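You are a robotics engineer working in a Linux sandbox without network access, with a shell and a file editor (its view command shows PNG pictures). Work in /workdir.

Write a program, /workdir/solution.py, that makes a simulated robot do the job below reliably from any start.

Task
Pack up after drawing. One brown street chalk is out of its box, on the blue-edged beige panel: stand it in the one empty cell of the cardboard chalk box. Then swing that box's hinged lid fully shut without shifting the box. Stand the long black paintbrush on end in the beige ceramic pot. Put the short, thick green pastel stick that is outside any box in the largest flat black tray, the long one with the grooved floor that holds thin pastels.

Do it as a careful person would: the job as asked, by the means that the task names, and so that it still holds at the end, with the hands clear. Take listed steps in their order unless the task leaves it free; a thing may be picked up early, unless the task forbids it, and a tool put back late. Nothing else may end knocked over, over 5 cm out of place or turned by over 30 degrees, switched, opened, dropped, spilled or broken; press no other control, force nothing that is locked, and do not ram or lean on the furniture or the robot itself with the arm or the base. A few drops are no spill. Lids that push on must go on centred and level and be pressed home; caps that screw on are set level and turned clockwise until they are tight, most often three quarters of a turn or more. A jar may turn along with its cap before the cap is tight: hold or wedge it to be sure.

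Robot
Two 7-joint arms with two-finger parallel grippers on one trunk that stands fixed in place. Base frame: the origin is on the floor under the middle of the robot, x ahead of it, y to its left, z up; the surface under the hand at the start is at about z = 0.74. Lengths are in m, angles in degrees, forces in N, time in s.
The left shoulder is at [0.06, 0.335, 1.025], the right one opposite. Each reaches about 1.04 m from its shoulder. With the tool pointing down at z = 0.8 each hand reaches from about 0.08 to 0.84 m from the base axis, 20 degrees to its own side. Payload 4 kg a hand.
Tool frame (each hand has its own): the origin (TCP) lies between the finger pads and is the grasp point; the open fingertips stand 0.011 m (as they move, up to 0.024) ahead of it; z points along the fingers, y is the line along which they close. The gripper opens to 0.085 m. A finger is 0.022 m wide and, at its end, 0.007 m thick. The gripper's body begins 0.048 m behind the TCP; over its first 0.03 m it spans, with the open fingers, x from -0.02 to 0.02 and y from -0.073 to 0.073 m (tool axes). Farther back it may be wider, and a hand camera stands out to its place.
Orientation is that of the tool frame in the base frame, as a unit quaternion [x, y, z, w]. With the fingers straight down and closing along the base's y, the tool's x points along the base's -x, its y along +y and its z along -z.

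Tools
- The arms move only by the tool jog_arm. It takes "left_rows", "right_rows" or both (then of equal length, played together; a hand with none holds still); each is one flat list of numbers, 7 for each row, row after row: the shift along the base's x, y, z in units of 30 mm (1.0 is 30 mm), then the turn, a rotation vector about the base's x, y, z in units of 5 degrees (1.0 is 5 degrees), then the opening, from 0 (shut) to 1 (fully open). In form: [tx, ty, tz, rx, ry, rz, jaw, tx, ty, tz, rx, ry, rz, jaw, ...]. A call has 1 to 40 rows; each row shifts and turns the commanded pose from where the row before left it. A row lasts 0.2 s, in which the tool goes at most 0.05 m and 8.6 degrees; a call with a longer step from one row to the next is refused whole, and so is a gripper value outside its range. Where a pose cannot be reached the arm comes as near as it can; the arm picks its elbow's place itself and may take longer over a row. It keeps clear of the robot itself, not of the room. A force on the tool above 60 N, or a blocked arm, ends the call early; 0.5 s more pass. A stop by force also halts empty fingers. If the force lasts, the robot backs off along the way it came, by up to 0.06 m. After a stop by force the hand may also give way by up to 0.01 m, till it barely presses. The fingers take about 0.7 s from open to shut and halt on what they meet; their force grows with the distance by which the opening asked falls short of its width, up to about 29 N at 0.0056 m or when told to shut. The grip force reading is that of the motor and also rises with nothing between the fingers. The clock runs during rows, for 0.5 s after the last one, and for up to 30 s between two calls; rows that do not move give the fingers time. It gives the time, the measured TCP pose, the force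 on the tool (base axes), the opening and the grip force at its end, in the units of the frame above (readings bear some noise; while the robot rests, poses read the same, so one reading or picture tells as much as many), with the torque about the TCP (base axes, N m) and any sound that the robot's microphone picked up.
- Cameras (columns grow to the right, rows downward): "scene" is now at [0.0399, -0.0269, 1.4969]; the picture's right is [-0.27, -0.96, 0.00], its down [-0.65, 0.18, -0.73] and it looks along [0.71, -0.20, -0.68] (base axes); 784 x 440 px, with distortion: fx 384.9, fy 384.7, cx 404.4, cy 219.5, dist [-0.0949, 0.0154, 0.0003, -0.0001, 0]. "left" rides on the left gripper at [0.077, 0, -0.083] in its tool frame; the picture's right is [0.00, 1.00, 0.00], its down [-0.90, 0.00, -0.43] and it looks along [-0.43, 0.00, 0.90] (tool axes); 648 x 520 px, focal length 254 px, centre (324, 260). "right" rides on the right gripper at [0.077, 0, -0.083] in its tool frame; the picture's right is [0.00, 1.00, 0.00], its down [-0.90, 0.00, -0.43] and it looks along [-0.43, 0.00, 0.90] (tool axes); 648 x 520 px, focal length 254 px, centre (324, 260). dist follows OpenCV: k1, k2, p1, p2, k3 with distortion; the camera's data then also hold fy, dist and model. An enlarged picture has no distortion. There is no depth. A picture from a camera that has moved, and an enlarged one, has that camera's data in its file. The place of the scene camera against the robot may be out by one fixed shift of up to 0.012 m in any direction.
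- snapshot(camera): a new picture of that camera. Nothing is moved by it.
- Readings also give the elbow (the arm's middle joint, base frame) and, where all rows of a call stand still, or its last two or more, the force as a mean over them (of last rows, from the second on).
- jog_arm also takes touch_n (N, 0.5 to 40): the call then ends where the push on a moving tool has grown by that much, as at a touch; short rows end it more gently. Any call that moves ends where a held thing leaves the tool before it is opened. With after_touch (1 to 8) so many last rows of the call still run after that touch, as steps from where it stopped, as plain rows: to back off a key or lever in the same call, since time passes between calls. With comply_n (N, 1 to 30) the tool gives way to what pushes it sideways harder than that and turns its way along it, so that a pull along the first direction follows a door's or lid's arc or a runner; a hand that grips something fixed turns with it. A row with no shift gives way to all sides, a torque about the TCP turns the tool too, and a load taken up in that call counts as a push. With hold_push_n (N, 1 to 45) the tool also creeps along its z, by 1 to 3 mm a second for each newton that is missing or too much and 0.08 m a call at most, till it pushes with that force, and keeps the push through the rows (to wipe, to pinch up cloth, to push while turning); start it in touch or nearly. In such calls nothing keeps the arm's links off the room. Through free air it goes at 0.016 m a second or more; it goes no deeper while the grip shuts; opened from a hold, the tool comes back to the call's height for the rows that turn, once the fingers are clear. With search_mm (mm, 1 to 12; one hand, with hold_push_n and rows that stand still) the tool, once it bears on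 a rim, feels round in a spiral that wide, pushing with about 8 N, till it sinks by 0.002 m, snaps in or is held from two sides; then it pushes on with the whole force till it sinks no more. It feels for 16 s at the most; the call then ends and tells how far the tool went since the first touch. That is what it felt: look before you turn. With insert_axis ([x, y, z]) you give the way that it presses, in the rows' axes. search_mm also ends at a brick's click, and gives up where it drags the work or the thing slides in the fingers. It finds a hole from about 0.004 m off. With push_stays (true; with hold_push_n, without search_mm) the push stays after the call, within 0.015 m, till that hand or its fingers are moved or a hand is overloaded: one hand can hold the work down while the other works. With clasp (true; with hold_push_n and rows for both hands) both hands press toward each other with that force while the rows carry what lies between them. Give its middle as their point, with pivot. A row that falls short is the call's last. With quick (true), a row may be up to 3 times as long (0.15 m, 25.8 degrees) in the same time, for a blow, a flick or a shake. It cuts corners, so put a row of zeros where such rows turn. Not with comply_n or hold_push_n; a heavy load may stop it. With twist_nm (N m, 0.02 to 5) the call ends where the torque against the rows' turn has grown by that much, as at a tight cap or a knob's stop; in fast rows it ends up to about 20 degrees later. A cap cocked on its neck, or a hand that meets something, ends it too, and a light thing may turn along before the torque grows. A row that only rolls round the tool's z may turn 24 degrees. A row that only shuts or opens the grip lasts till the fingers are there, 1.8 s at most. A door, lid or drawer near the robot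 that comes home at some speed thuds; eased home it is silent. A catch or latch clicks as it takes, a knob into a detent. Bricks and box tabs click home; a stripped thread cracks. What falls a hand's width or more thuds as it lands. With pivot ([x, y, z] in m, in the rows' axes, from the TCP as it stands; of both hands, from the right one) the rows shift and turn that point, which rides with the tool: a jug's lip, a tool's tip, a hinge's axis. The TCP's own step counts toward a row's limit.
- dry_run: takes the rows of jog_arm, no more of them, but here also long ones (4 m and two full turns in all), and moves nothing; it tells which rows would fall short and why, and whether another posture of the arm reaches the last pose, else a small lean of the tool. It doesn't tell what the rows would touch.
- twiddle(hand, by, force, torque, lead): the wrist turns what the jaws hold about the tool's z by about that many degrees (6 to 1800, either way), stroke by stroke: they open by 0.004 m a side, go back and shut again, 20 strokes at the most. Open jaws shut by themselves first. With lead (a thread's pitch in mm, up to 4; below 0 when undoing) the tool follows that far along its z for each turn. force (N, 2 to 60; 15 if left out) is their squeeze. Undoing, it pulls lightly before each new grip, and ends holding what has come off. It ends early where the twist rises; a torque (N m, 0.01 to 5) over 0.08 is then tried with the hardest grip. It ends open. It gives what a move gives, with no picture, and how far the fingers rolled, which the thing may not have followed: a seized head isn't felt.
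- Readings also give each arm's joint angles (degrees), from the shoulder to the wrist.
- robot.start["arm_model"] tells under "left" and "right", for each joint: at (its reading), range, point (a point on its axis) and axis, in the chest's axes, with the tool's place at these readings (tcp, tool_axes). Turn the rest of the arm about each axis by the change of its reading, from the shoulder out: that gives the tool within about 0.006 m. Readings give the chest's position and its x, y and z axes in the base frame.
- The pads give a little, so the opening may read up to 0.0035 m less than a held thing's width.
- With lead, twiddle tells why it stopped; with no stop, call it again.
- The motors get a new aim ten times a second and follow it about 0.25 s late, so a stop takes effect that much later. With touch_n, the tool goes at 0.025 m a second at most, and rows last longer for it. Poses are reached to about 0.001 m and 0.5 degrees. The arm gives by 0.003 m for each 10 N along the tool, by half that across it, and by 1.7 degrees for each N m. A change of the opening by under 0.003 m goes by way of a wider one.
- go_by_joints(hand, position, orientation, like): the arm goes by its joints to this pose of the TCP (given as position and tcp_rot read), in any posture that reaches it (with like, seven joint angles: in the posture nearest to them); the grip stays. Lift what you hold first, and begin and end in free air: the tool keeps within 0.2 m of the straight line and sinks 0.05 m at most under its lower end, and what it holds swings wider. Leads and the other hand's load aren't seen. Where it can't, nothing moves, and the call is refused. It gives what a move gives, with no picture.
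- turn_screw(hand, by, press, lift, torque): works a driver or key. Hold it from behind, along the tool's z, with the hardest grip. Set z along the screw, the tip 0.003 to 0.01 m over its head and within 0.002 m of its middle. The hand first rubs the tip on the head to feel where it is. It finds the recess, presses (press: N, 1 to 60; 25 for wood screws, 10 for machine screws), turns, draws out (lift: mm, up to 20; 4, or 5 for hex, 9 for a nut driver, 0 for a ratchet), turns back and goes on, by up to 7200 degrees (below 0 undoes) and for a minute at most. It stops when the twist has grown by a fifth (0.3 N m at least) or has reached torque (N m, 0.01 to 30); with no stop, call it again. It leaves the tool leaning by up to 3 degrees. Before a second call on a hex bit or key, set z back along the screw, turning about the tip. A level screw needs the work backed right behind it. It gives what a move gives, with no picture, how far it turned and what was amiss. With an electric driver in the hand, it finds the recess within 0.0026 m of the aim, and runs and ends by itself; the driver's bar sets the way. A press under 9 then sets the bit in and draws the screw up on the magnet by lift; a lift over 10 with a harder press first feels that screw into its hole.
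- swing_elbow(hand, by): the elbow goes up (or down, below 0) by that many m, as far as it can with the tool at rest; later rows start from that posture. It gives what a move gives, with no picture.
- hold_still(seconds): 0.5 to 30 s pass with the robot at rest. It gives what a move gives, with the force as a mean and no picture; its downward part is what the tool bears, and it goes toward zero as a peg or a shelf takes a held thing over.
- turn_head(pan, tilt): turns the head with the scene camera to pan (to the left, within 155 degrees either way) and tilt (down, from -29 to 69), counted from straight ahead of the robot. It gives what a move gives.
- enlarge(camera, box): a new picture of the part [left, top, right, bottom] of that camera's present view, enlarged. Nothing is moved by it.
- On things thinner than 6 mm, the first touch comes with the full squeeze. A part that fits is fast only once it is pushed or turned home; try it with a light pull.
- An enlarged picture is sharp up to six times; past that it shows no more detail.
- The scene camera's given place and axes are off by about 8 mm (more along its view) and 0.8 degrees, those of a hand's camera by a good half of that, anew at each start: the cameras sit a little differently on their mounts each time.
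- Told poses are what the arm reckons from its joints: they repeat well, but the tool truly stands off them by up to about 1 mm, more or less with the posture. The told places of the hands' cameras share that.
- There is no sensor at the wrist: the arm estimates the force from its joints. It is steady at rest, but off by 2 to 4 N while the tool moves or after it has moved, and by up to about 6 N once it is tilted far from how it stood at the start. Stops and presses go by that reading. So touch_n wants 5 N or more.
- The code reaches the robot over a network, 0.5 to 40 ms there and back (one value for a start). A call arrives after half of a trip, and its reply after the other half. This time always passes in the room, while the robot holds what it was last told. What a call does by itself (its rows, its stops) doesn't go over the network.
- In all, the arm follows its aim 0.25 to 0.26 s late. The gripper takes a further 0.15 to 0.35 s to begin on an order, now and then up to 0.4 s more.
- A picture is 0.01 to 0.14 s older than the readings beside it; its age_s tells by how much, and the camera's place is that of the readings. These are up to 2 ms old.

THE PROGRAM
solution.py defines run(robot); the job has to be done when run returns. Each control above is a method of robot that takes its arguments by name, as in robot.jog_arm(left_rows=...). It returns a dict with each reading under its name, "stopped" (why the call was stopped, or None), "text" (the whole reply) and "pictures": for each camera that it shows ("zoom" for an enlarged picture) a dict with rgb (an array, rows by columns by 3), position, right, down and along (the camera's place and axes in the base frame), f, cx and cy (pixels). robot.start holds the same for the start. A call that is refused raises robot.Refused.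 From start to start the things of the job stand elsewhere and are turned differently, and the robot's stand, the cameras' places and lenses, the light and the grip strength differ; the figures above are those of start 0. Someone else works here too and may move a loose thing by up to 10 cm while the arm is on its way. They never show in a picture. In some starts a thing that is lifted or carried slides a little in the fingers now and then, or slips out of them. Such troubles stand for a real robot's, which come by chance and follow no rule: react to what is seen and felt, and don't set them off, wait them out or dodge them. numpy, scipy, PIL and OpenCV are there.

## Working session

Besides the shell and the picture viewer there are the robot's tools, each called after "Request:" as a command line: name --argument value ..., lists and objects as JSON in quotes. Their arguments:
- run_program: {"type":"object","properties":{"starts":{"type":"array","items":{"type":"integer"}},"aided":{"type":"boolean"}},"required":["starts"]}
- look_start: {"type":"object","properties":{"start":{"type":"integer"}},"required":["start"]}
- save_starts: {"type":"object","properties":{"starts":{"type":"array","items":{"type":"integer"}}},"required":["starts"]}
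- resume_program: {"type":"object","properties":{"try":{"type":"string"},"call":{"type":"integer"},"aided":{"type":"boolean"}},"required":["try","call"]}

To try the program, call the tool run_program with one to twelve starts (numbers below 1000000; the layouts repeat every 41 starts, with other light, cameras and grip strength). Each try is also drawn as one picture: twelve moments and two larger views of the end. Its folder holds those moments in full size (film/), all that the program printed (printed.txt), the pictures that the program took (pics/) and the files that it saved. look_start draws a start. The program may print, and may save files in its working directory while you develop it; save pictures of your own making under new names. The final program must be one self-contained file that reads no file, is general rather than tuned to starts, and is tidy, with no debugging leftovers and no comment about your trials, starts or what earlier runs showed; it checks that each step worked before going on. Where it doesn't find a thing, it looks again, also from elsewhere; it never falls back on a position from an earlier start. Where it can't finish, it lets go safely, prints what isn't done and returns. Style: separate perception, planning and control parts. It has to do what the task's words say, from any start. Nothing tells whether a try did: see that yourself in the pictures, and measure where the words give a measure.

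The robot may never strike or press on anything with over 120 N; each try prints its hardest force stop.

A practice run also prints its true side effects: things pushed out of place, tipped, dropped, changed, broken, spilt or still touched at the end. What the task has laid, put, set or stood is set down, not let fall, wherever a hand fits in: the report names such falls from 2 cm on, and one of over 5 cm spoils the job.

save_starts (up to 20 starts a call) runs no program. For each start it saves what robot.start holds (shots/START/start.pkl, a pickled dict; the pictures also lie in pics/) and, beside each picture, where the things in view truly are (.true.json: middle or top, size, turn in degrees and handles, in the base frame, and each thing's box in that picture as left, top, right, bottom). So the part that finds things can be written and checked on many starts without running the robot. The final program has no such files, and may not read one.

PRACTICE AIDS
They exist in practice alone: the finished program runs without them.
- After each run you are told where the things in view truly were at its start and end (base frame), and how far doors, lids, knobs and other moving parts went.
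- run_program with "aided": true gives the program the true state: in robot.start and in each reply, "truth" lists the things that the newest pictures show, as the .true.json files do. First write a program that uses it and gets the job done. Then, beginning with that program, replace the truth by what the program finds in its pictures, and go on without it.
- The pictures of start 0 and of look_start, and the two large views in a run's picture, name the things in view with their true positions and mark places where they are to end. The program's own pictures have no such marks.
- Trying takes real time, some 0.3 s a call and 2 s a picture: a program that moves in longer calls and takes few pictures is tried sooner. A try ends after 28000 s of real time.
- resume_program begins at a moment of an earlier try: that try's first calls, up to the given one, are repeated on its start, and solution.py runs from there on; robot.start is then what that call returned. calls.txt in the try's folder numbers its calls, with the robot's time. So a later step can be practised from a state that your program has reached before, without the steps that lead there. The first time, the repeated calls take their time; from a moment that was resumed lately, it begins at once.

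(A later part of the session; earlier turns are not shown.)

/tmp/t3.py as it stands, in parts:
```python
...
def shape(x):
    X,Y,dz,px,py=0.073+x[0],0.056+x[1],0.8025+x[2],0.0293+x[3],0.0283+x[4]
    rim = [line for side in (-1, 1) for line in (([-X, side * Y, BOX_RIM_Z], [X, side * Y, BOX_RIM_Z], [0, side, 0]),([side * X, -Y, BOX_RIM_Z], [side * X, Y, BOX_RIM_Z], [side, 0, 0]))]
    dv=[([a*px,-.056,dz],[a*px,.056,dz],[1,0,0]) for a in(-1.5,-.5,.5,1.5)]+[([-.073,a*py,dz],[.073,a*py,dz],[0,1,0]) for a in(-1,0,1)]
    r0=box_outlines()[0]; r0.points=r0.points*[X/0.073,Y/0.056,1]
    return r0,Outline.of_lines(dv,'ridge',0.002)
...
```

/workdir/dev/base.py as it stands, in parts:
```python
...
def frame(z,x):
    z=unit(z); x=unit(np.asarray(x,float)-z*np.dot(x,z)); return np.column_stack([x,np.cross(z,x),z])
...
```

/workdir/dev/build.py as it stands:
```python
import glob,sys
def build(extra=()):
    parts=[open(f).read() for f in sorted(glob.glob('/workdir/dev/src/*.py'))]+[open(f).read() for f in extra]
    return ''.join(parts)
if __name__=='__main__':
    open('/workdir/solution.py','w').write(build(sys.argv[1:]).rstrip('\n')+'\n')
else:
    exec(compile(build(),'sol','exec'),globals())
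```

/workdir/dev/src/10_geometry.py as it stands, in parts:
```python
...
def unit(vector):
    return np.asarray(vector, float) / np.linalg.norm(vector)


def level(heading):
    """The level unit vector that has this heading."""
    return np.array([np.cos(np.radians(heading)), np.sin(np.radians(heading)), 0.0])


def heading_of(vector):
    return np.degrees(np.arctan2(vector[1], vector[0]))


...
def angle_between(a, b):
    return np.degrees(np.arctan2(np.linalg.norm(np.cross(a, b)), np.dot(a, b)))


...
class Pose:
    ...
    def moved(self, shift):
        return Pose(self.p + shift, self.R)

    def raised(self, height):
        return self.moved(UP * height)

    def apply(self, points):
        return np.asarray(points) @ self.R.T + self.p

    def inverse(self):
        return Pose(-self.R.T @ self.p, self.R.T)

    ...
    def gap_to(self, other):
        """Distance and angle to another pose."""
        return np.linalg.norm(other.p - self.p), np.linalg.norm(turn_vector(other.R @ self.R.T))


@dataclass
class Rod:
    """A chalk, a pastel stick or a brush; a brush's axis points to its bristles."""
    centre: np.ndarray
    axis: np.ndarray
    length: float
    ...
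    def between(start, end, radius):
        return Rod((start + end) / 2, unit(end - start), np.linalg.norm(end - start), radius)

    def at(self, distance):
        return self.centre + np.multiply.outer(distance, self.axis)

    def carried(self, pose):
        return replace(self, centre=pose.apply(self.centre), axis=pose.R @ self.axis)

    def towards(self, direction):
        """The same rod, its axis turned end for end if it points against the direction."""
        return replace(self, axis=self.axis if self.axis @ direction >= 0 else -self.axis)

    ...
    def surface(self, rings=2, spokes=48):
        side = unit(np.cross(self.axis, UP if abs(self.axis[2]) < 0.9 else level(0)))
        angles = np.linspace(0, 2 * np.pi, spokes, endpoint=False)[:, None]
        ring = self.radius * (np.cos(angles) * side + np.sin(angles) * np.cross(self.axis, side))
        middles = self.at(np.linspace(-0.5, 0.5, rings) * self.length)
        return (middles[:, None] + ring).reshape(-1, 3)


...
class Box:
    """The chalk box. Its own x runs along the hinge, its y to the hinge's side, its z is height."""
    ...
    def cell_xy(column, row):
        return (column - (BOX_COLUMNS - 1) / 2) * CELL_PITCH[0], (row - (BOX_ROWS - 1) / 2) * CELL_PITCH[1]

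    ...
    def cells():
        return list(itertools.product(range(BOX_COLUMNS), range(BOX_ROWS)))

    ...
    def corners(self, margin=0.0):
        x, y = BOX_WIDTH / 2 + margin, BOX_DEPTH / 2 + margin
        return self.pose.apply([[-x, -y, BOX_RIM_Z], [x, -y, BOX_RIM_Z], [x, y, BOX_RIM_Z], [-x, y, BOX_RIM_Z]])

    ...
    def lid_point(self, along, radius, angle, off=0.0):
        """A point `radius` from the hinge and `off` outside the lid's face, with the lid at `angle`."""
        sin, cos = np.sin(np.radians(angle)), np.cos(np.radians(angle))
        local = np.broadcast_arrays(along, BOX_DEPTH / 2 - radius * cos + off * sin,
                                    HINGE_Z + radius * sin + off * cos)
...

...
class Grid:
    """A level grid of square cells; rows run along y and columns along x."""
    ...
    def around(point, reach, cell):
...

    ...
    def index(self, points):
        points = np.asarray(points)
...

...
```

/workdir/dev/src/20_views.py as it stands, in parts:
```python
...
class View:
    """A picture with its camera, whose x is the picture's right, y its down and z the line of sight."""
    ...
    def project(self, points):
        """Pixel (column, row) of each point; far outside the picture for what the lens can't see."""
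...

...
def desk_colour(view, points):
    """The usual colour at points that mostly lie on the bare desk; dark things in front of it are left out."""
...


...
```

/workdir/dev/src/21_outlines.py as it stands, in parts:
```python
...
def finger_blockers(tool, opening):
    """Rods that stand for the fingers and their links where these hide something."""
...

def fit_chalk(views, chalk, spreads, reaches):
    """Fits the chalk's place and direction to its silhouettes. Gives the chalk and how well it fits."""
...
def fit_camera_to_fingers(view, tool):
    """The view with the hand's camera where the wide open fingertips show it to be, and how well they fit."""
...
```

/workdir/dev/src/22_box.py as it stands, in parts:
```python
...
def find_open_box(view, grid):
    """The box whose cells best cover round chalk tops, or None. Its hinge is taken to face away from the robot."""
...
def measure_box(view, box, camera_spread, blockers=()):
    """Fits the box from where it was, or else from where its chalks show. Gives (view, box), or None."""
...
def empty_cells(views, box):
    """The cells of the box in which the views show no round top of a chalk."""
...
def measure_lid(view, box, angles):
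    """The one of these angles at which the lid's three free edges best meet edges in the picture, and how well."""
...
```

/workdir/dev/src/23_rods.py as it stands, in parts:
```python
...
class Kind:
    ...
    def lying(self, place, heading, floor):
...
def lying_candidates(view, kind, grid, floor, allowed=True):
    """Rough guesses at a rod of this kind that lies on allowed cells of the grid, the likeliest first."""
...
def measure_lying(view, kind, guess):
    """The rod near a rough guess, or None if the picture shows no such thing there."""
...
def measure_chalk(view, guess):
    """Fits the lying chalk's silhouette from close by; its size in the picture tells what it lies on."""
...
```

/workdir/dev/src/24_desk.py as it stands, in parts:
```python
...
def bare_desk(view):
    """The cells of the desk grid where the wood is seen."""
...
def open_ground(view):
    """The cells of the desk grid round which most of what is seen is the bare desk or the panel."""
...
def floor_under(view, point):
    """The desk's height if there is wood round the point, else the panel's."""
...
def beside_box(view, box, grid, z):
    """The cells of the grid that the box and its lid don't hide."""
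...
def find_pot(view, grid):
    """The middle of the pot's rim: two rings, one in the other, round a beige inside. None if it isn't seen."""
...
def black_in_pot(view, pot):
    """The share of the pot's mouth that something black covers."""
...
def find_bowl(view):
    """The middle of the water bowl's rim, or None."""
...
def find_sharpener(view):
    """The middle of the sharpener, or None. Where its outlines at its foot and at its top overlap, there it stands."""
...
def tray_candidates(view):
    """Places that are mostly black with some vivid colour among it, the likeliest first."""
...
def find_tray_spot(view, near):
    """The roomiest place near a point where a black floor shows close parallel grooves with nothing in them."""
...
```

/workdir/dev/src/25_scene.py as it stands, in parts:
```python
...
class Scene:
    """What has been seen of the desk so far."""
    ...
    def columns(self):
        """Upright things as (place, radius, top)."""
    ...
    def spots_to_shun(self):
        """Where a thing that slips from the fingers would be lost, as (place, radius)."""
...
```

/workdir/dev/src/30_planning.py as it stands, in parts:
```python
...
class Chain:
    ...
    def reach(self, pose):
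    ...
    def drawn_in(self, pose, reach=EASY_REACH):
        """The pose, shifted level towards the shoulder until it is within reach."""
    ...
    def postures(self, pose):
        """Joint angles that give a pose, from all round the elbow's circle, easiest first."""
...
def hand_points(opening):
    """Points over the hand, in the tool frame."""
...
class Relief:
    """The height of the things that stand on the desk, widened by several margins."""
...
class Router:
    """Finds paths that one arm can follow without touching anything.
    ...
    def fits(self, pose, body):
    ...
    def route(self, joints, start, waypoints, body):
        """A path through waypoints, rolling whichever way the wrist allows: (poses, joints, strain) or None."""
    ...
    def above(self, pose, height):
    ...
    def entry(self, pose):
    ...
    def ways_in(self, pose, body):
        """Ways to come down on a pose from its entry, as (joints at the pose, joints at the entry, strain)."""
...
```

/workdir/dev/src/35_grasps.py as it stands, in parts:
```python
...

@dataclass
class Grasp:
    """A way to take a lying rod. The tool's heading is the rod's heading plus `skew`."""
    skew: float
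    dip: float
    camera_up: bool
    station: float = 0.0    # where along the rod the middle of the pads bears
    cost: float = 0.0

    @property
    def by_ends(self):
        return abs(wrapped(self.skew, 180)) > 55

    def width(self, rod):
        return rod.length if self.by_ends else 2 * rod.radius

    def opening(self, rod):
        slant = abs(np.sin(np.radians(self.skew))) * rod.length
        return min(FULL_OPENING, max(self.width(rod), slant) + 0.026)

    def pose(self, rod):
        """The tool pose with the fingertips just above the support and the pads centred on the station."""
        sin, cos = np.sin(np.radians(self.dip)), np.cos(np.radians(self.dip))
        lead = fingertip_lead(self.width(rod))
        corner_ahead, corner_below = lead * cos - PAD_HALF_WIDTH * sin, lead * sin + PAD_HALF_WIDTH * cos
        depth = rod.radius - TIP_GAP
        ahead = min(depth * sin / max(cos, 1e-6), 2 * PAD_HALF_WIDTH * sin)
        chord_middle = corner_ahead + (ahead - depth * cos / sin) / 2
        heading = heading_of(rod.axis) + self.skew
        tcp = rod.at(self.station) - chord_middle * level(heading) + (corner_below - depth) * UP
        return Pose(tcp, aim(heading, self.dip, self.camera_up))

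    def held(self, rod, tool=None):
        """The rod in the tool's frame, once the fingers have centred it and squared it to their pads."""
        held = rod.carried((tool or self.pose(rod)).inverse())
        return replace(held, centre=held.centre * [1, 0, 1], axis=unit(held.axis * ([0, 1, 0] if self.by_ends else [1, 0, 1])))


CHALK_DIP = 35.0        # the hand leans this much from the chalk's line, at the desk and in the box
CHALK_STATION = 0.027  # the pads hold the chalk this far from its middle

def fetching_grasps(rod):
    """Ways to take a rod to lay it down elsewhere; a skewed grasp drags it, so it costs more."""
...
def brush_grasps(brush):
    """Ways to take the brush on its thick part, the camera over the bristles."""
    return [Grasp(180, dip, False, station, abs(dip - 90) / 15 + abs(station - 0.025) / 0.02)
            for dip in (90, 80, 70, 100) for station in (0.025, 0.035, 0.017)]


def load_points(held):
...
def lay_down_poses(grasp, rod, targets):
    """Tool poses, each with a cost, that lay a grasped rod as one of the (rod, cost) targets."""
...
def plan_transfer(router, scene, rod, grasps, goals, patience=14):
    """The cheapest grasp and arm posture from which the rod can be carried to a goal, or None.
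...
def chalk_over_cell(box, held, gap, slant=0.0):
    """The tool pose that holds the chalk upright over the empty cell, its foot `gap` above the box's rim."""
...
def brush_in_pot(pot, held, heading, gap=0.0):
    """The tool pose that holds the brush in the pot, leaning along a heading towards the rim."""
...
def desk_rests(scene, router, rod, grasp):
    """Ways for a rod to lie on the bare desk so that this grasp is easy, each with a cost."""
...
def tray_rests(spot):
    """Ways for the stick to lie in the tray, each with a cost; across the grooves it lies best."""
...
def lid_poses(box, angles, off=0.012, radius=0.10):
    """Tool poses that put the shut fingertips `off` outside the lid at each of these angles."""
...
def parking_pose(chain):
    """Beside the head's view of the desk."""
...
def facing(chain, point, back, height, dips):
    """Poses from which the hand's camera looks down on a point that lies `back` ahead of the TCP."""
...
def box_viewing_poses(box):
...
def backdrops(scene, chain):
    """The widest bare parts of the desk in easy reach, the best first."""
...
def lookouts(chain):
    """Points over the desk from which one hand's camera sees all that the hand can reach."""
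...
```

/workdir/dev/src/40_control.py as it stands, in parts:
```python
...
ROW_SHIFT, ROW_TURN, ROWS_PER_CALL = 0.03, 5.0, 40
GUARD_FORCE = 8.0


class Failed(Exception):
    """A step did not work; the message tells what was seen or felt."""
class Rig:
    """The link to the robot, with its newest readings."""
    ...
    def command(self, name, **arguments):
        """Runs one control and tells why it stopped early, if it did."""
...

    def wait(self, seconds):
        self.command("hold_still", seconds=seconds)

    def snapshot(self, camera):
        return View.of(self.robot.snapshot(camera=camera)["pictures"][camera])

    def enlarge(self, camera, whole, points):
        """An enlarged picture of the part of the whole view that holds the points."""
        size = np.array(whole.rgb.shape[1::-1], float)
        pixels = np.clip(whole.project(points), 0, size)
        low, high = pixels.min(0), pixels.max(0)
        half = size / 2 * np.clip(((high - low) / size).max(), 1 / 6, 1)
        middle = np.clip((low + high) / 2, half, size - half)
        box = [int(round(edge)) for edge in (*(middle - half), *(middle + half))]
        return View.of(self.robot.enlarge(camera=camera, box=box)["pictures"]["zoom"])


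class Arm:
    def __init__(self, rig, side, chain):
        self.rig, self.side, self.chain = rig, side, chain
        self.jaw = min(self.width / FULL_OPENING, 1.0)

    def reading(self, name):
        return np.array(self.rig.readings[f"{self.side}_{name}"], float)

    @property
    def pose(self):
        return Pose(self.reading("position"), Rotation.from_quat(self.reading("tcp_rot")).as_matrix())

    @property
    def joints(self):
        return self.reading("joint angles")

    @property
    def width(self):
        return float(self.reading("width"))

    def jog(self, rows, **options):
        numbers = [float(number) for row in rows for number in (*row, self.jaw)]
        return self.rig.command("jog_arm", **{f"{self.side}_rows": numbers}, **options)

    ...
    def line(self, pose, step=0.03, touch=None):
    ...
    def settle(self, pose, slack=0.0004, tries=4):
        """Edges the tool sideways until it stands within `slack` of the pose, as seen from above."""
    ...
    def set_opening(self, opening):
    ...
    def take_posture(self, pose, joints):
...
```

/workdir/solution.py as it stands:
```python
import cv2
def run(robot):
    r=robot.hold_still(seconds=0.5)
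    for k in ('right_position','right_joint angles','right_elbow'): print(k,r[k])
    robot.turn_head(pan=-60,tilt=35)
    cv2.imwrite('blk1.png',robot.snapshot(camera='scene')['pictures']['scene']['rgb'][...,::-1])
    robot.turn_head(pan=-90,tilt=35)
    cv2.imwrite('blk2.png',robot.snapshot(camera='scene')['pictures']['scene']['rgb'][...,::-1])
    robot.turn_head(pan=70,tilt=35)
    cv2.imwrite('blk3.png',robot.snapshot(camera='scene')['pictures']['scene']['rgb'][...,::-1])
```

View /tmp/m.png

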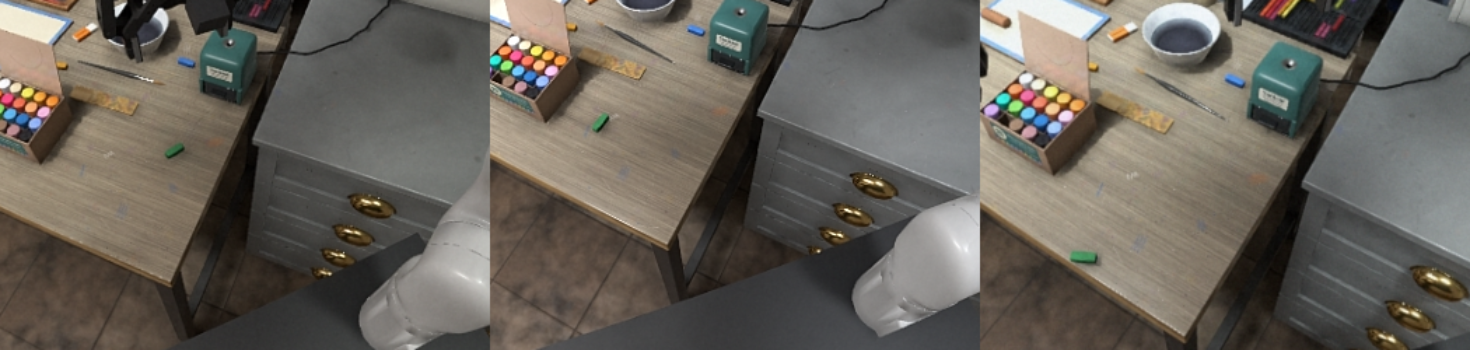

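```bash
cd /workdir/dev; python3 - <<'EOF'
def sub(f,a,b,n=1):
    s=open('src/'+f).read(); assert s.count(a)>=1,(f,a); open('src/'+f,'w').write(s.replace(a,b) if n==0 else s.replace(a,b,n))
sub('35_grasps.py','for station in (0.025, 0.035, 0.017)]','for station in (0.025, 0.035, 0.017, 0.05, 0.065)]')
f='40_control.py'
s=open('src/'+f).read()
a=s.index('    def wait(self, seconds):'); b=s.index('class Arm:')
s=s[:a]+'''    def wait(self, seconds):
        self.command("hold_still", seconds=seconds)


class Camera:
    """One of the robot's cameras, with what has been learnt of its errors and its colours."""

    def __init__(self, rig, name, arm=None):
        self.robot, self.name, self.arm = rig.robot, name, arm
        self.told = View.of(rig.robot.start["pictures"][name])
        self.mount = arm.pose.inverse() @ self.told.camera if arm else None
        self.fix, self.desk = Pose(np.zeros(3), np.eye(3)), None

    def corrected(self, view):
        return replace(view, camera=view.camera @ self.fix, desk=self.desk)

    def whole(self):
        self.told = View.of(self.robot.snapshot(camera=self.name)["pictures"][self.name])
        return self.corrected(self.told)

    def close_up(self, points):
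        """An enlarged picture of the part of the view that holds the points."""
        if self.arm:
            self.told = replace(self.told, camera=self.arm.pose @ self.mount)
        size = np.array(self.told.rgb.shape[1::-1], float)
        pixels = np.clip(self.corrected(self.told).project(points), 0, size)
        low, high = pixels.min(0), pixels.max(0)
        half = size / 2 * np.clip(((high - low) / size).max(), 1 / 6, 1)
        middle = np.clip((low + high) / 2, half, size - half)
        box = [int(round(edge)) for edge in (*(middle - half), *(middle + half))]
        return self.corrected(View.of(self.robot.enlarge(camera=self.name, box=box)["pictures"]["zoom"]))

    def close_up_around(self, point, reach):
        return self.close_up(point + reach * np.array([level(heading) for heading in range(0, 360, 45)]))

    def adopt(self, true_pose):
        """Learns the camera's error from its true pose at the newest picture."""
        self.fix = self.told.camera.inverse() @ true_pose


'''+s[b:]
s=s.replace('GUARD_FORCE = 8.0\n','GUARD_FORCE, TOUCH_FORCE = 8.0, 5.0\n')
s=s.rstrip('\n')+'''


@dataclass
class Load:
    """A rod in a hand."""
    arm: Arm
    held: Rod       # in the tool's frame
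    home: Pose      # where the tool was when it took the rod


class Mover:
    """Moves one arm at a time clear of the scene, and keeps track of what it holds."""

    def __init__(self, rig, scene):
        self.rig, self.scene = rig, scene
        self.load = None

    def router(self, arm, slack=False):
        return Router(arm.chain, Relief(self.scene.box, self.scene.columns()), slack)

    def body(self, arm):
        points = hand_points(arm.width)
        return np.vstack([points, load_points(self.load.held)]) if self.load else points

    def rise(self, arm):
        start = arm.pose
        if start.p[2] < ENTRY_Z - 0.01:
            arm.follow([arm.chain.drawn_in(pose, max(EASY_REACH, arm.chain.reach(start) - (pose.p[2] - start.p[2]) / 5))
                        for pose in between(start, start.raised(ENTRY_Z - start.p[2]))])

    def park(self, arms):
        for arm in arms:
            pose = parking_pose(arm.chain)
            if arm.pose.gap_to(pose)[0] > 0.02:
                self.rise(arm)
                arm.take_posture(pose, arm.chain.postures(pose)[0])

    def enter(self, arm, entry, joints, opening=None):
        """Brings the arm into a posture high above the desk, with the other arm out of the way."""
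        self.park(other for other in self.rig.arms if other is not arm)
        self.rise(arm)
        if opening is not None and abs(arm.width - opening) > 0.003:
            arm.set_opening(opening)
        arm.take_posture(entry, joints)

    def travel(self, arm, pose):
        found = self.router(arm, slack=True).route(arm.joints, arm.pose, [pose], self.body(arm))
        if found is None:
            raise Failed(f"there is no clear way for the {arm.side} hand")
        arm.follow(found[0])

    def come_down(self, arm, poses, opening=None):
        """Comes from above to the first of the poses that has a clear way in."""
        router, body = self.router(arm), self.body(arm) if opening is None else hand_points(opening)
        for pose in poses:
            for _, joints, _ in router.ways_in(pose, body):
                self.enter(arm, router.entry(pose), joints, opening)
                self.travel(arm, pose)
                return
        raise Failed(f"the {arm.side} hand can't get where it is needed")

    def carry(self, goal):
        arm = self.load.arm
        for slack in (False, True):
            found = self.router(arm, slack).carry(arm.joints, arm.pose, goal, self.body(arm), self.scene.spots_to_shun())
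            if found:
                arm.follow(found[0])
                return
        self.come_down(arm, [goal])

    def pick_up(self, arm, rod, grasp):
        arm.set_opening(0)
        if abs(arm.width - grasp.width(rod)) > 0.006:
            raise Failed(f"the fingers shut to {arm.width:.4f} m, not to {grasp.width(rod):.4f} m")
        self.load = Load(arm, grasp.held(rod, arm.pose), arm.pose)
        arm.line(self.router(arm).above(arm.pose, 0.035), 0.012)

    def release(self):
        arm, self.load = self.load.arm, None
        arm.set_opening(arm.width + 0.012)

    def lower(self, goal, leeway):
        """Lowers the load from just above a goal until it rests; a touch more than `leeway` above the goal fails."""
        arm = self.load.arm
        for _ in range(2):
            if not arm.line(goal.raised(0.008), 0.005, TOUCH_FORCE):
                arm.line(goal.raised(-0.008), 0.0015, TOUCH_FORCE)
            if arm.pose.p[2] < goal.p[2] + leeway:
                return
            arm.line(arm.pose.raised(0.01), 0.005)
        raise Failed("the load met something on its way down")

    def set_down(self, goal):
        """Lays the load down and lifts the hand off it. Gives the rod as it should lie now."""
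        arm = self.load.arm
        self.carry(self.router(arm).above(goal, 0.03))
        self.lower(goal, 0.015)
        rod = self.load.held.carried(arm.pose)
        self.release()
        arm.line(self.router(arm).above(arm.pose, 0.04), 0.012)
        return replace(rod, centre=np.r_[rod.centre[:2], rod.centre[2] + goal.p[2] - arm.pose.p[2] + 0.04],
                       axis=level(heading_of(rod.axis)))

    def free_hands(self):
        """Lays a load back where it was taken, or else on what is under it, and opens empty fingers."""
        if self.load and self.load.arm.width > 0.003:
            arm = self.load.arm
            try:
                arm.line(self.router(arm).above(arm.pose, 0.06), 0.012)
                self.set_down(self.load.home)
            except Failed:
                if self.load:
                    arm.line(arm.pose.raised(DESK_Z - arm.pose.p[2]), 0.005, TOUCH_FORCE)
                    self.release()
        self.load = None
        for arm in self.rig.arms:
            if arm.jaw == 0:
                arm.set_opening(arm.width + 0.012)

'''
open('src/'+f,'w').write(s)
sub(f,'''        rod = self.load.held.carried(arm.pose)
        self.release()
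        arm.line(self.router(arm).above(arm.pose, 0.04), 0.012)
        return replace(rod, centre=np.r_[rod.centre[:2], rod.centre[2] + goal.p[2] - arm.pose.p[2] + 0.04],
                       axis=level(heading_of(rod.axis)))
''','''        rod = self.load.held.carried(goal)
        self.release()
        arm.line(self.router(arm).above(arm.pose, 0.04), 0.012)
        return rod
''')
EOF
cat > src/45_eyes.py <<'EOF'

# ======================================================================================
# Looking: which pictures to take, and what to read from them
# ======================================================================================

def seek_box(camera):
    """The open box anywhere in a camera's view, or None."""
    rough = find_open_box(camera.whole(), DESK_GRID)
    fit = rough and measure_box(camera.close_up(rough.corners(0.03)), rough, [1e-4] * 3 + [0.3] * 3)
    return fit and fit[1]


def seek_pot(camera):
    """The middle of the pot's rim anywhere in a camera's view, or None."""
    rough = find_pot(camera.whole(), DESK_GRID)
    return None if rough is None else pot_near(camera, rough)


def pot_near(camera, guess):
    return find_pot(camera.close_up_around(guess, 0.14), Grid.around(guess, 0.16, 0.001))


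def seek_rod(camera, kind, box):
    """A rod of this kind that lies in the open anywhere in a camera's view, or None."""
    view = camera.whole()
    allowed = open_ground(view) & beside_box(view, box, DESK_GRID, DESK_Z + kind.radius)
    for guess in lying_candidates(view, kind, DESK_GRID, DESK_Z, allowed):
        floor = floor_under(view, guess.centre) if kind is CHALK else DESK_Z
        close = camera.close_up_around(guess.centre, kind.length / 2 + 0.04)
        rod = measure_lying(close, kind, kind.lying(guess.centre, heading_of(guess.axis), floor))
        if rod:
            return rod
    return None


def rod_near(view, kind, guess, box):
    """The rod where it was last seen or as far from there as it may have been moved, or None."""
    rod = measure_lying(view, kind, guess)
    if rod is None:
        grid = Grid.around(guess.centre, kind.length / 2 + 0.14, 0.002)
        others = lying_candidates(view, kind, grid, guess.foot_z, beside_box(view, box, grid, guess.centre[2]))
        rod = next(filter(None, (measure_lying(view, kind, other) for other in others)), None)
    if rod and kind is CHALK:
        rod = measure_chalk(view, rod) or rod
    return rod if rod is None or kind is BRUSH else rod.towards(guess.axis)


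def seek_tray_spot(camera, shoulders):
    """The roomiest empty part of the grooved tray that is in reach, or None."""
    def distance(point):
        return min(np.linalg.norm((point - shoulder)[:2]) for shoulder in shoulders)

    def spot_near(point):
        return find_tray_spot(camera.close_up_around(point, 0.14), point)

    spots = [spot_near(point) for point in tray_candidates(camera.whole()) if distance(point) < 0.95]
    spots = [spot for spot in spots if distance(spot.middle) < 0.9 and spot.room > 0.015]
    best = spots and spot_near(max(spots, key=lambda spot: spot.room).middle)
    return best if best and best.room > 0.02 else None


class Eyes:
    """The three cameras, and the looks that keep them in agreement with each other and with the hands."""

    def __init__(self, rig, scene):
        self.rig, self.scene = rig, scene
        self.head = Camera(rig, "scene")
        self.hands = {arm: Camera(rig, arm.side, arm) for arm in rig.arms}

    def face_desk(self):
        way = DESK_GRID.points(DESK_Z).mean((0, 1)) - self.head.told.camera.p
        self.rig.command("turn_head", pan=float(heading_of(way)), tilt=float(angle_between(way, way * [1, 1, 0])))
        self.head.desk = desk_colour(self.head.whole(), DESK_GRID.points(DESK_Z)[::5, ::5].reshape(-1, 3))

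    def survey(self):
        """Notes the bare parts of the desk and the tall things on it."""
        view = self.head.whole()
        self.scene.clutter = ~bare_desk(view)
        for name, place in (("pot", find_pot(view, DESK_GRID)), ("bowl", find_bowl(view)), ("sharpener", find_sharpener(view))):
            if place is not None:
                setattr(self.scene, name, place)

    def calibrate(self, arm):
        """Learns a hand camera's true place from the open fingertips over the bare desk; tells whether it could."""
        camera = self.hands[arm]
        view = camera.whole()
        fitted, share = fit_camera_to_fingers(view, arm.pose)
        if share > 0.7:
            points = DESK_GRID.points(DESK_Z)[~self.scene.clutter][::7]
            camera.adopt(fitted.camera)
            camera.desk = desk_colour(fitted, points[np.linalg.norm((points - arm.pose.p)[:, :2], axis=1) < 0.25])
        return share > 0.7

    def box_from_both(self, arm, points, blockers):
        """Measures the box from a hand and makes the head agree with that. Gives both views and the box."""
        fit = measure_box(self.hands[arm].close_up(points), self.scene.box, [0.001] * 3 + [0.3] * 3, blockers)
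        if fit is None:
            raise Failed(f"the {arm.side} hand's camera doesn't show the open box")
        near, box = fit
        fit = measure_box(self.head.close_up(points), box, SCENE_CAMERA_SPREAD, blockers)
        if fit is None:
            raise Failed("the head's camera doesn't show the open box")
        far = replace(fit[0], camera=box.pose @ fit[1].pose.inverse() @ fit[0].camera)
        self.head.adopt(far.camera)
        return near, far, box

    def inspect_box(self, arm):
        """Measures the box and finds its empty cell."""
        near, far, box = self.box_from_both(arm, self.scene.box.corners(0.025), finger_blockers(arm.pose, arm.width))
        empty = empty_cells([near, far], box)
        if len(empty) != 1:
            raise Failed(f"the box shows {len(empty)} empty cells")
        self.scene.box = replace(box, empty_cell=empty[0])

    def chalk_at_box(self, arm, held):
        """Measures the box and, against it, the chalk in the hand. Gives the chalk in the tool's frame."""
        chalk = held.carried(arm.pose)
        points = np.vstack([self.scene.box.corners(0.008), chalk.surface()])
        near, far, self.scene.box = self.box_from_both(arm, points, [chalk, *finger_blockers(arm.pose, arm.width)])
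        chalk, share = fit_chalk([near, far], chalk, [0.005] * 3 + [6] * 3, (0.008, 0.005, 0.003, 0.002, 0.0012, 0.001))
        if share < 0.45:
            raise Failed("the chalk isn't seen clearly in the hand")
        return chalk.carried(arm.pose.inverse())

    def box_from_head(self):
        box = self.scene.box
        lid = box.lid_point(np.array([-0.6, 0.6]) * BOX_WIDTH, LID_LENGTH + 0.01, box.lid_angle)
        return self.head.close_up(np.vstack([box.corners(0.02), lid]))

    def box_is_full(self):
        """Also notes how far the lid stands open."""
        fit = measure_box(self.box_from_head(), self.scene.box, [1e-4] * 3 + [0.01] * 3)
        if fit is None:
            return False
        view, box = fit
        self.scene.box = replace(box, lid_angle=measure_lid(view, box, np.arange(60.0, 120.0))[0])
        return not empty_cells([view], box)

    def lid_is_shut(self):
        view, box = self.box_from_head(), self.scene.box
        angle, clarity = measure_lid(view, box, np.arange(0.0, 120.0))
        if len(empty_cells([view], box)) < len(Box.cells()) - 2:
            angle = measure_lid(view, box, np.arange(20.0, 120.0))[0]
        self.scene.box = replace(box, lid_angle=angle)
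        return angle < 3

    def measure_pot(self, arm):
        """Measures the pot from a hand and makes the head agree with that."""
        pot = pot_near(self.hands[arm], self.scene.pot)
        if pot is None:
            raise Failed(f"the {arm.side} hand's camera doesn't show the pot")
        self.scene.pot, from_head = pot, pot_near(self.head, pot)
        if from_head is not None:
            self.head.adopt(self.head.corrected(self.head.told).camera.moved(pot - from_head))

    def brush_is_in_pot(self):
        if self.scene.pot is None:
            return False
        view = self.head.close_up_around(self.scene.pot, 0.08)
        pot = find_pot(view, Grid.around(self.scene.pot, 0.06, 0.001))
        return black_in_pot(view, self.scene.pot if pot is None else pot) > 0.03

    def stick_is_in_tray(self):
        spot = self.scene.tray_spot
        if spot is None:
            return False
        view, grid = self.head.close_up_around(spot.middle, 0.1), Grid.around(spot.middle, 0.08, 0.001)
        return any(measure_lying(view, STICK, guess) for guess in lying_candidates(view, STICK, grid, TRAY_FLOOR_Z))

EOF
cat > src/50_task.py <<'EOF'

# ======================================================================================
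# The task
# ======================================================================================

ATTEMPTS = 4


class Job:
    def __init__(self, robot):
        self.rig, self.scene = Rig(robot), Scene()
        self.eyes, self.mover = Eyes(self.rig, self.scene), Mover(self.rig, self.scene)

    def nearest_arm(self, point):
        return min(self.rig.arms, key=lambda arm: np.linalg.norm(point - arm.chain.shoulder))

    # Finding and taking things

    def look_round(self):
        self.mover.park(self.rig.arms)
        if self.eyes.head.desk is None:
            self.eyes.face_desk()
        self.eyes.survey()

    def ready_camera(self, arm):
        """Calibrates a hand's camera before its first use."""
        if self.eyes.hands[arm].desk is not None:
            return
        for spot in backdrops(self.scene, arm.chain):
            self.mover.come_down(arm, facing(arm.chain, spot, 0.0, 0.12, (60, 75)), FULL_OPENING)
            if self.eyes.calibrate(arm):
                return
        raise Failed(f"the {arm.side} hand's camera doesn't show the fingertips clearly")

    def search(self, name, seek):
        """Seeks a thing with the head's camera, then with the hands' from several places."""
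        found = seek(self.eyes.head)
        for arm in self.rig.arms:
            for point in lookouts(arm.chain):
                if found is None:
                    self.ready_camera(arm)
                    self.mover.come_down(arm, facing(arm.chain, point, 0.0, 0.0, (65, 50)), FULL_OPENING)
                    found = seek(self.eyes.hands[arm])
        if found is None:
            raise Failed(f"the {name} isn't found")
        return found

    def find_rod(self, kind):
        return self.search(kind.name, lambda camera: seek_rod(camera, kind, self.scene.box))

    def fetch(self, arm, kind, rod, grasps, goals):
        """Takes a lying rod in a way that leads to one of the goals, and gives that goal.

        A rod that can't be taken so where it lies is first laid on the bare desk.
        """
        for _ in range(ATTEMPTS + 2):
            carrier, transfer = arm, plan_transfer(self.mover.router(arm), self.scene, rod, grasps(rod), goals)
            direct = transfer is not None
            if not direct:
                carrier, transfer = self.plan_relay(arm, kind, rod, min(grasps(rod), key=lambda grasp: grasp.cost))
            rod, arrived = self.home_in(carrier, kind, rod, transfer)
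            if arrived:
                self.mover.pick_up(carrier, rod, transfer.grasp)
                if direct:
                    return transfer.goal
                rod = self.mover.set_down(transfer.goal)
                rod = self.look_at_rod(carrier, kind, kind.lying(rod.centre, heading_of(rod.axis), DESK_Z))
        raise Failed(f"the {kind.name} doesn't stay where it can be taken")

    def plan_relay(self, arm, kind, rod, last_grasp):
        rests = desk_rests(self.scene, self.mover.router(arm), rod, last_grasp)
        for carrier in sorted(self.rig.arms, key=lambda other: other is not arm):
            transfer = plan_transfer(self.mover.router(carrier), self.scene, rod, fetching_grasps(rod),
                                     lambda grasp, rod: lay_down_poses(grasp, rod, rests))
            if transfer:
                return carrier, transfer
        raise Failed(f"neither hand can take the {kind.name} where it lies")

    def look_at_rod(self, arm, kind, guess):
        rod = rod_near(self.eyes.hands[arm].whole(), kind, guess, self.scene.box)
        if rod is None:
            raise Failed(f"the {kind.name} is no longer where it was seen")
        return rod

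    def home_in(self, arm, kind, rod, transfer):
        """Brings the open fingers round a rod, looking on the way.

        Gives the rod as last seen and whether the fingers are round it; they aren't if it lies too far from the plan.
        """
        grasp, planned = transfer.grasp, transfer.grasp.pose(rod)
        router, body = self.mover.router(arm), hand_points(grasp.opening(rod))
        self.ready_camera(arm)
        self.mover.enter(arm, transfer.entry, transfer.entry_joints, grasp.opening(rod))
        for height in (0.12, 0.035, 0.035, 0.035):
            aimed = grasp.pose(rod)
            self.mover.travel(arm, router.above(aimed, height))
            rod = self.look_at_rod(arm, kind, rod)
            pose = grasp.pose(rod)
            if not (pose.is_near(planned, 0.02, 15) and router.fits(pose, body)):
                break
            if height < 0.1 and pose.is_near(aimed, 0.005, 5):
                if self.straddle(arm, kind, rod, pose):
                    return rod, True
                arm.line(router.above(pose, height), 0.012)
        return rod, False

    def straddle(self, arm, kind, rod, pose):
        """Lowers the open fingers round a rod; tells whether they got down and it is still there."""
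        if arm.line(pose, 0.005, GUARD_FORCE):
            if arm.pose.p[2] > pose.p[2] + 0.004:
                return False
            arm.line(arm.pose.raised(0.0012))
        seen = measure_lying(self.eyes.hands[arm].whole(), kind, rod)
        return seen is None or np.linalg.norm(seen.centre - rod.centre) < 0.01

    # The chalk

    def stand_chalk(self):
        scene = self.scene
        scene.box = self.search("open chalk box", seek_box)
        arm = self.nearest_arm(scene.box.middle)
        chalk = self.find_rod(CHALK)
        self.ready_camera(arm)
        self.mover.come_down(arm, box_viewing_poses(scene.box), FULL_OPENING)
        self.eyes.inspect_box(arm)
        self.fetch(arm, CHALK, chalk, standing_grasps, lambda grasp, rod: [(chalk_over_cell(scene.box, grasp.held(rod), 0.04), 0.0)])
        load = self.mover.load
        self.mover.carry(chalk_over_cell(scene.box, load.held, 0.04))
        for _ in range(ATTEMPTS):
            self.hover_over_cell(load)
            if self.insert_chalk(arm, scene.box, load.held.towards(UP)):
                self.mover.release()
                arm.line(arm.pose.raised(0.09), 0.012)
                return
            arm.line(arm.pose.raised(0.04), 0.012)
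        raise Failed("the chalk doesn't go into its cell")

    def hover_over_cell(self, load):
        """Brings the chalk's foot just over the empty cell, measuring until the aim holds."""
        arm = load.arm
        for _ in range(ATTEMPTS):
            load.held = self.eyes.chalk_at_box(arm, load.held)
            hover = chalk_over_cell(self.scene.box, load.held, 0.01)
            if arm.pose.is_near(hover, 0.004, 2):
                return
            arm.line(hover, 0.012, GUARD_FORCE)
        raise Failed("the chalk doesn't keep still over its cell")

    def insert_chalk(self, arm, box, held):
        """Lowers the chalk into the cell until the fingers meet its neighbours; tells whether it went in."""
        def foot():
            return box.pose.inverse().apply(held.carried(arm.pose).at(held.length / 2)) - [*box.cell_xy(*box.empty_cell), 0]

        def shift_to(x, y):
            arm.settle(arm.pose.moved(box.pose.R @ ([x, y, 0] - foot() * [1, 1, 0])))

        def sinks_to(z, step):
            return not arm.line(arm.pose.raised(z - foot()[2]), step, TOUCH_FORCE)

        inward = -np.sign(box.cell_xy(*box.empty_cell)[1])
        arm.line(chalk_over_cell(box, held, 0.004), 0.004)
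        shift_to(0, 0.0008 * inward)
        if not sinks_to(DIVIDER_Z + 0.004, 0.0012):
            return False
        for x, y in ((0, -0.0003), (0, -0.0013), (0.0012, -0.0003), (-0.0012, -0.0003), (0, 0.0008)):
            shift_to(x, y * inward)
            if sinks_to(DIVIDER_Z - 0.009, 0.0008):
                sinks_to(BOX_FLOOR_Z + 0.01, 0.002)
                return True
            arm.line(arm.pose.raised(0.005), 0.002)
        return False

    # The lid

    def shut_lid(self):
        """Hooks the shut fingers behind the lid, follows its arc and eases it home."""
        box = self.scene.box
        arm = self.nearest_arm(box.middle)
        self.mover.come_down(arm, lid_poses(box, [box.lid_angle], 0.04, 0.17), 0.0)
        if arm.line(lid_poses(box, [box.lid_angle], 0.04)[0], 0.012, GUARD_FORCE):
            raise Failed("the hand met something behind the lid")
        if arm.follow(lid_poses(box, np.arange(box.lid_angle, 6, -3.0)), GUARD_FORCE):
            raise Failed("the lid is held up on its way")
        arm.line(lid_poses(box, [0], -0.002)[0], 0.0008, TOUCH_FORCE)

    # The brush

    def stand_brush(self):
        scene = self.scene
        scene.brush_top, scene.pot = None, self.search("pot", seek_pot)
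        arm = self.nearest_arm(scene.pot)
        brush = self.find_rod(BRUSH)
        self.ready_camera(arm)
        self.mover.come_down(arm, facing(arm.chain, scene.pot, 0.1, 0.125, (50, 40)), FULL_OPENING)
        self.eyes.measure_pot(arm)
        ahead = heading_of(scene.pot - arm.chain.shoulder)
        goal = self.fetch(arm, BRUSH, brush, brush_grasps, lambda grasp, rod: [
            (brush_in_pot(scene.pot, grasp.held(rod), ahead + extra, 0.11), abs(extra) / 40) for extra in (0, -15, 15, -30, 30)])
        held, heading = self.mover.load.held, heading_of(goal.R[:, 2])
        self.hover_over_pot(arm, held, heading)
        self.mover.lower(brush_in_pot(scene.pot, held, heading), 0.02)
        self.mover.release()
        scene.brush_top = scene.pot + 0.05 * level(heading)
        arm.line(arm.pose.moved(-0.08 * arm.pose.R[:, 2]), 0.015)

    def hover_over_pot(self, arm, held, heading):
        """Brings the brush's foot over the pot, and sees that the pot is still there."""
        for _ in range(ATTEMPTS):
            hover = brush_in_pot(self.scene.pot, held, heading, 0.11)
            self.mover.carry(hover)
            pot = pot_near(self.eyes.head, self.scene.pot)
            if pot is None:
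                self.mover.carry(hover.moved(0.13 * unit((arm.chain.shoulder - hover.p) * [1, 1, 0])))
                pot = pot_near(self.eyes.head, self.scene.pot)
                self.mover.carry(hover)
            if pot is None:
                break
            if np.linalg.norm(pot - self.scene.pot) < 0.005:
                return
            self.scene.pot = pot
        raise Failed("the pot isn't seen under the brush")

    # The pastel stick

    def put_stick(self):
        scene = self.scene
        shoulders = [arm.chain.shoulder for arm in self.rig.arms]
        stick = self.find_rod(STICK)
        scene.tray_spot = self.search("empty part of the grooved tray", lambda camera: seek_tray_spot(camera, shoulders))
        rests = tray_rests(scene.tray_spot)
        self.mover.set_down(self.fetch(self.nearest_arm(scene.tray_spot.middle), STICK, stick, fetching_grasps,
                                       lambda grasp, rod: lay_down_poses(grasp, rod, rests)))

    # Running the steps

    def attempt(self, name, action):
        """Runs an action and gives its result; if it fails, tells why and gives None."""
        try:
            return action()
        except Failed as trouble:
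            print(f"{name}: {trouble}")
            return None

    def achieve(self, name, step, check):
        """Tries a step until the cameras show it done; tells whether they did."""
        for _ in range(ATTEMPTS):
            for action in (step, self.mover.free_hands, self.look_round):
                self.attempt(name, action)
            if self.scene.box and self.attempt(name, check):
                return True
        print(f"Not done: {name}")
        return False

    def run(self):
        self.attempt("look round", self.look_round)
        if self.achieve("stand the chalk in its box", self.stand_chalk, self.eyes.box_is_full):
            self.achieve("shut the lid", self.shut_lid, self.eyes.lid_is_shut)
        else:
            print("Not done: shut the lid")
        self.achieve("stand the brush in the pot", self.stand_brush, self.eyes.brush_is_in_pot)
        self.achieve("put the green stick in the tray", self.put_stick, self.eyes.stick_is_in_tray)


def run(robot):
    Job(robot).run()
EOF
python3 - <<'EOF'
s=open('/workdir/dev/src/10_geometry.py').read()
s=s.replace('''self.R.T))


@dataclass
class Rod:''','''self.R.T))

    def is_near(self, other, distance, angle):
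        return bool(np.all(np.array(self.gap_to(other)) < [distance, angle]))


@dataclass
class Rod:''')
open('/workdir/dev/src/10_geometry.py','w').write(s)
EOF
cat > spy.py <<'EOF'


# ---- development logging ----
import pickle, time, functools, traceback
np.set_printoptions(suppress=True, precision=4, linewidth=220)
class Spy:
    def __init__(s, robot):
        s._r=robot; s.n=0; s.calls=0; s.T={}; s.now={}; s.sh=None; s.tag='start'; s.state=robot.start; s.f=open('log.txt','w'); s.depth=0; s.last={}
        s.note(robot.start,'all')
    def __getattr__(s,name):
        f=getattr(s._r,name)
        if name in('start','Refused'): return f
        def g(**kw):
            s.calls+=1; r=f(**kw)
            if name in('snapshot','enlarge'): s.note(r,kw['camera'])
            else:
                s.state=r
                if r['stopped']: s.log('STOP',r['stopped'][:110])
                if 'thud' in r['text'] or 'click' in r['text']: s.log('SOUND',[l for l in r['text'].split('\n') if 'thud' in l or 'click' in l])
            return r
        return g
    def log(s,*a): print(f"[{s.state['t']:.0f} c{s.calls} p{s.n}]",' '*s.depth,*a,file=s.f,flush=True)
    def note(s,r,cam):
        T=r.get('truth',[]); now={}
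        for t in T:
            if s.sh is None and t['name']=='chalk box lid': s.sh=(np.array(t['pivot'])-[0.691,0.0865,0.816])*[1,1,0]
        for t in T:
            n=t['name']; c=np.array(t.get('centre',t.get('top'))); sh=np.zeros(3) if s.sh is None else s.sh
            if n=='street chalk' and t['tilt']>80 and c[2]<0.783 and np.linalg.norm((c-sh)[:2]-[0.641,0.178])>0.012 and np.linalg.norm((c-sh)[:2]-[0.65,0.127])<0.09: continue
            if n=='soft half stick' and min(np.linalg.norm((c-sh)[:2]-q) for q in([0.686,-0.233],[0.791,0.033]))<0.012: continue
            now.setdefault(n,t)
        s.T.update(now); s.now=now
        for n,t in now.items():
            v=(t.get('centre',t.get('top')),t.get('yaw'),t.get('tilt'),t.get('now'))
            if v!=s.last.get(n):
                s.last[n]=v; extra=''
                for side in('left','right'):
                    P=Pose(np.array(s.state[side+'_position']),Rotation.from_quat(s.state[side+'_tcp_rot']).as_matrix())
                    if np.linalg.norm(P.p-v[0])<0.08: extra=f"tool{(P.inverse().apply(v[0])*1000).round(1)} w{s.state[side+'_width']}"
                s.log('TRUE',n,*[x for x in v if x is not None],extra)
        for k,p in r['pictures'].items():
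            p=dict(p); p['png']=cv2.imencode('.png',p.pop('rgb')[...,::-1],[cv2.IMWRITE_PNG_COMPRESSION,1])[1]
            name=f"{s.n:02d}_{s.tag}_{cam if cam!='all' else k}{'Z' if k=='zoom' else ''}"; s.n+=1
            c=CAMS.get(cam)
            pickle.dump(dict(pic=p,now=now,T=dict(s.T),sh=s.sh,fix=c and (c.fix.p,c.fix.R),desk=c and c.desk,state={k:v for k,v in s.state.items() if k not in('pictures','truth','text')}),open(name+'.pkl','wb'))
CAMS={}
def brief(x):
    if isinstance(x,Rod): return f"Rod({x.centre} h{heading_of(x.axis):.1f} t{x.tilt:.1f})"
    if isinstance(x,Box): return f"Box({x.pose.p[:2]} h{heading_of(x.back):.2f} lid{x.lid_angle} {x.empty_cell})"
    if isinstance(x,Transfer): g=x.grasp; return f"Grasp({g.skew},{g.dip},{g.camera_up},{g.station:.3f}) j{x.entry_joints.round()} goal{x.goal.p}"
    if isinstance(x,View): return 'V'
    if isinstance(x,Pose): return f"P{x.p}"
    if isinstance(x,Arm): return x.side
    if isinstance(x,(tuple,list)): return '('+', '.join(map(brief,x[:6]))+')'
    if isinstance(x,(float,np.floating)): return f"{x:.3f}"
    return str(x)
def run(robot):
    spy=Spy(robot); G=globals()
    def wrap(f,name,tag):
        def g(*a,**k):
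            old=spy.tag
            if tag: spy.tag=name
            spy.depth+=1; t0=time.process_time()
            try: r=f(*a,**k)
            except Failed as e: spy.log(name,'FAILED',e); raise
            finally: spy.depth-=1; spy.tag=old
            dt=time.process_time()-t0
            spy.log(name,'->',brief(r),f'cpu{dt:.0f}' if dt>3 else ''); return r
        return g
    for n in 'seek_box seek_pot pot_near seek_rod seek_tray_spot'.split(): G[n]=wrap(G[n],n,True)
    for n in 'fit_box fit_chalk fit_camera_to_fingers measure_lying measure_lid empty_cells black_in_pot plan_transfer find_tray_spot'.split(): G[n]=wrap(G[n],n,False)
    for c,ns in((Eyes,'survey calibrate inspect_box chalk_at_box box_is_full lid_is_shut measure_pot brush_is_in_pot stick_is_in_tray'),(Job,'look_at_rod straddle insert_chalk stand_chalk shut_lid stand_brush put_stick'),(Mover,'pick_up lower set_down')):
        for n in ns.split(): setattr(c,n,wrap(getattr(c,n),n,True))
    follow=Arm.follow
    def fol(self,poses,touch=None):
        poses=list(poses); r=follow(self,poses,touch)
        if touch: spy.log('guarded',r,'miss',((self.pose.p-poses[-1].p)*1000).round(1),'at',self.pose.p,'w',self.width)
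        return r
    Arm.follow=fol
    job=Job(spy); CAMS.update({c.name:c for c in(job.eyes.head,*job.eyes.hands.values())})
    try: job.run()
    except Exception: traceback.print_exc(); print(traceback.format_exc()[-1200:])
    spy.log('END',{k:v for k,v in vars(job.scene).items() if k not in('clutter','box')})
    print('robot time',spy.state['t'],'calls',spy.calls,'pictures',spy.n)
EOF
python3 build.py spy.py; python3 -c "
import ast;ast.parse(open('/workdir/solution.py').read())"; python3 -m pyflakes ../solution.py 2>&1 | head
```

```text
python3.13: No module named pyflakes
```

Request:
run_program --starts '[12]' --aided true

```text
start 12: the program ran to its end; ended at 445 s after 189 calls; force stops 0; side effects: none; picture: runs/015_start12/film.png
truly, at the start (base frame, m): street chalk middle [0.969, 0.212, 0.761], turned -135.0 degrees; empty cell of the chalk box top [0.641, 0.178, 0.743], turned -135.0 degrees; chalk box lid middle [0.7, 0.078, 0.875], turned to 101.0 degrees (shut 0.0, open 112.0); bristle brush middle [0.702, -0.095, 0.746], turned 38.0 degrees; pencil pot middle [0.965, -0.262, 0.788], turned -116.0 degrees; soft half stick middle [0.518, 0.013, 0.747], turned 130.0 degrees; slotted pastel tray top [0.938, -0.541, 0.752], turned -135.0 degrees; electric pencil sharpener middle [0.601, -0.297, 0.801], turned -135.0 degrees; street chalk middle [0.579, 0.116, 0.778], turned -149.0 degrees; street chalk middle [0.6, 0.136, 0.778], turned -149.0 degrees; street chalk middle [0.621, 0.157, 0.778], turned -149.0 degrees; street chalk middle [0.599, 0.096, 0.778], turned -149.0 degrees; street chalk middle [0.62, 0.116, 0.778], turned -149.0 degrees; street chalk middle [0.641, 0.137, 0.778], turned -149.0 degrees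; street chalk middle [0.619, 0.076, 0.778], turned -149.0 degrees; street chalk middle [0.662, 0.199, 0.778], turned -149.0 degrees
truly, at the end (base frame, m): street chalk middle [0.64, 0.178, 0.778], turned -82.0 degrees; chalk box lid middle [0.7, 0.078, 0.875], turned to 101.2 degrees (shut 0.0, open 112.0); bristle brush middle [0.702, -0.095, 0.746], turned 38.0 degrees; pencil pot middle [0.965, -0.262, 0.788], turned -116.0 degrees; soft half stick middle [0.518, 0.013, 0.747], turned 130.0 degrees; slotted pastel tray top [0.938, -0.541, 0.752], turned -135.0 degrees
truly, parts that move: chalk box lid turns from 0 (shut) to 112 (open) degrees: 101 at the start, 101 to 101.2 on the way, 101.2 at the end; fixative spray trigger turns from 0 (shut) to 20 (open) degrees: -0 at the start, -0 to -0 on the way, -0 at the end
Not done: shut the lid
stand the brush in the pot: there is no clear way for the right hand
stand the brush in the pot: there is no clear way for the right hand
stand the brush in the pot: there is no clear way for the right hand
stand the brush in the pot: there is no clear way for the right hand
Not done: stand the brush in the pot
put the green stick in the tray: there is no clear way for the right hand
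put the green stick in the tray: there is no clear way for the right hand
put the green stick in the tray: there is no clear way for the right hand
put the green stick in the tray: there is no clear way for the right hand
Not done: put the green stick in the tray
robot time 443.7 calls 189 pictures 97
```

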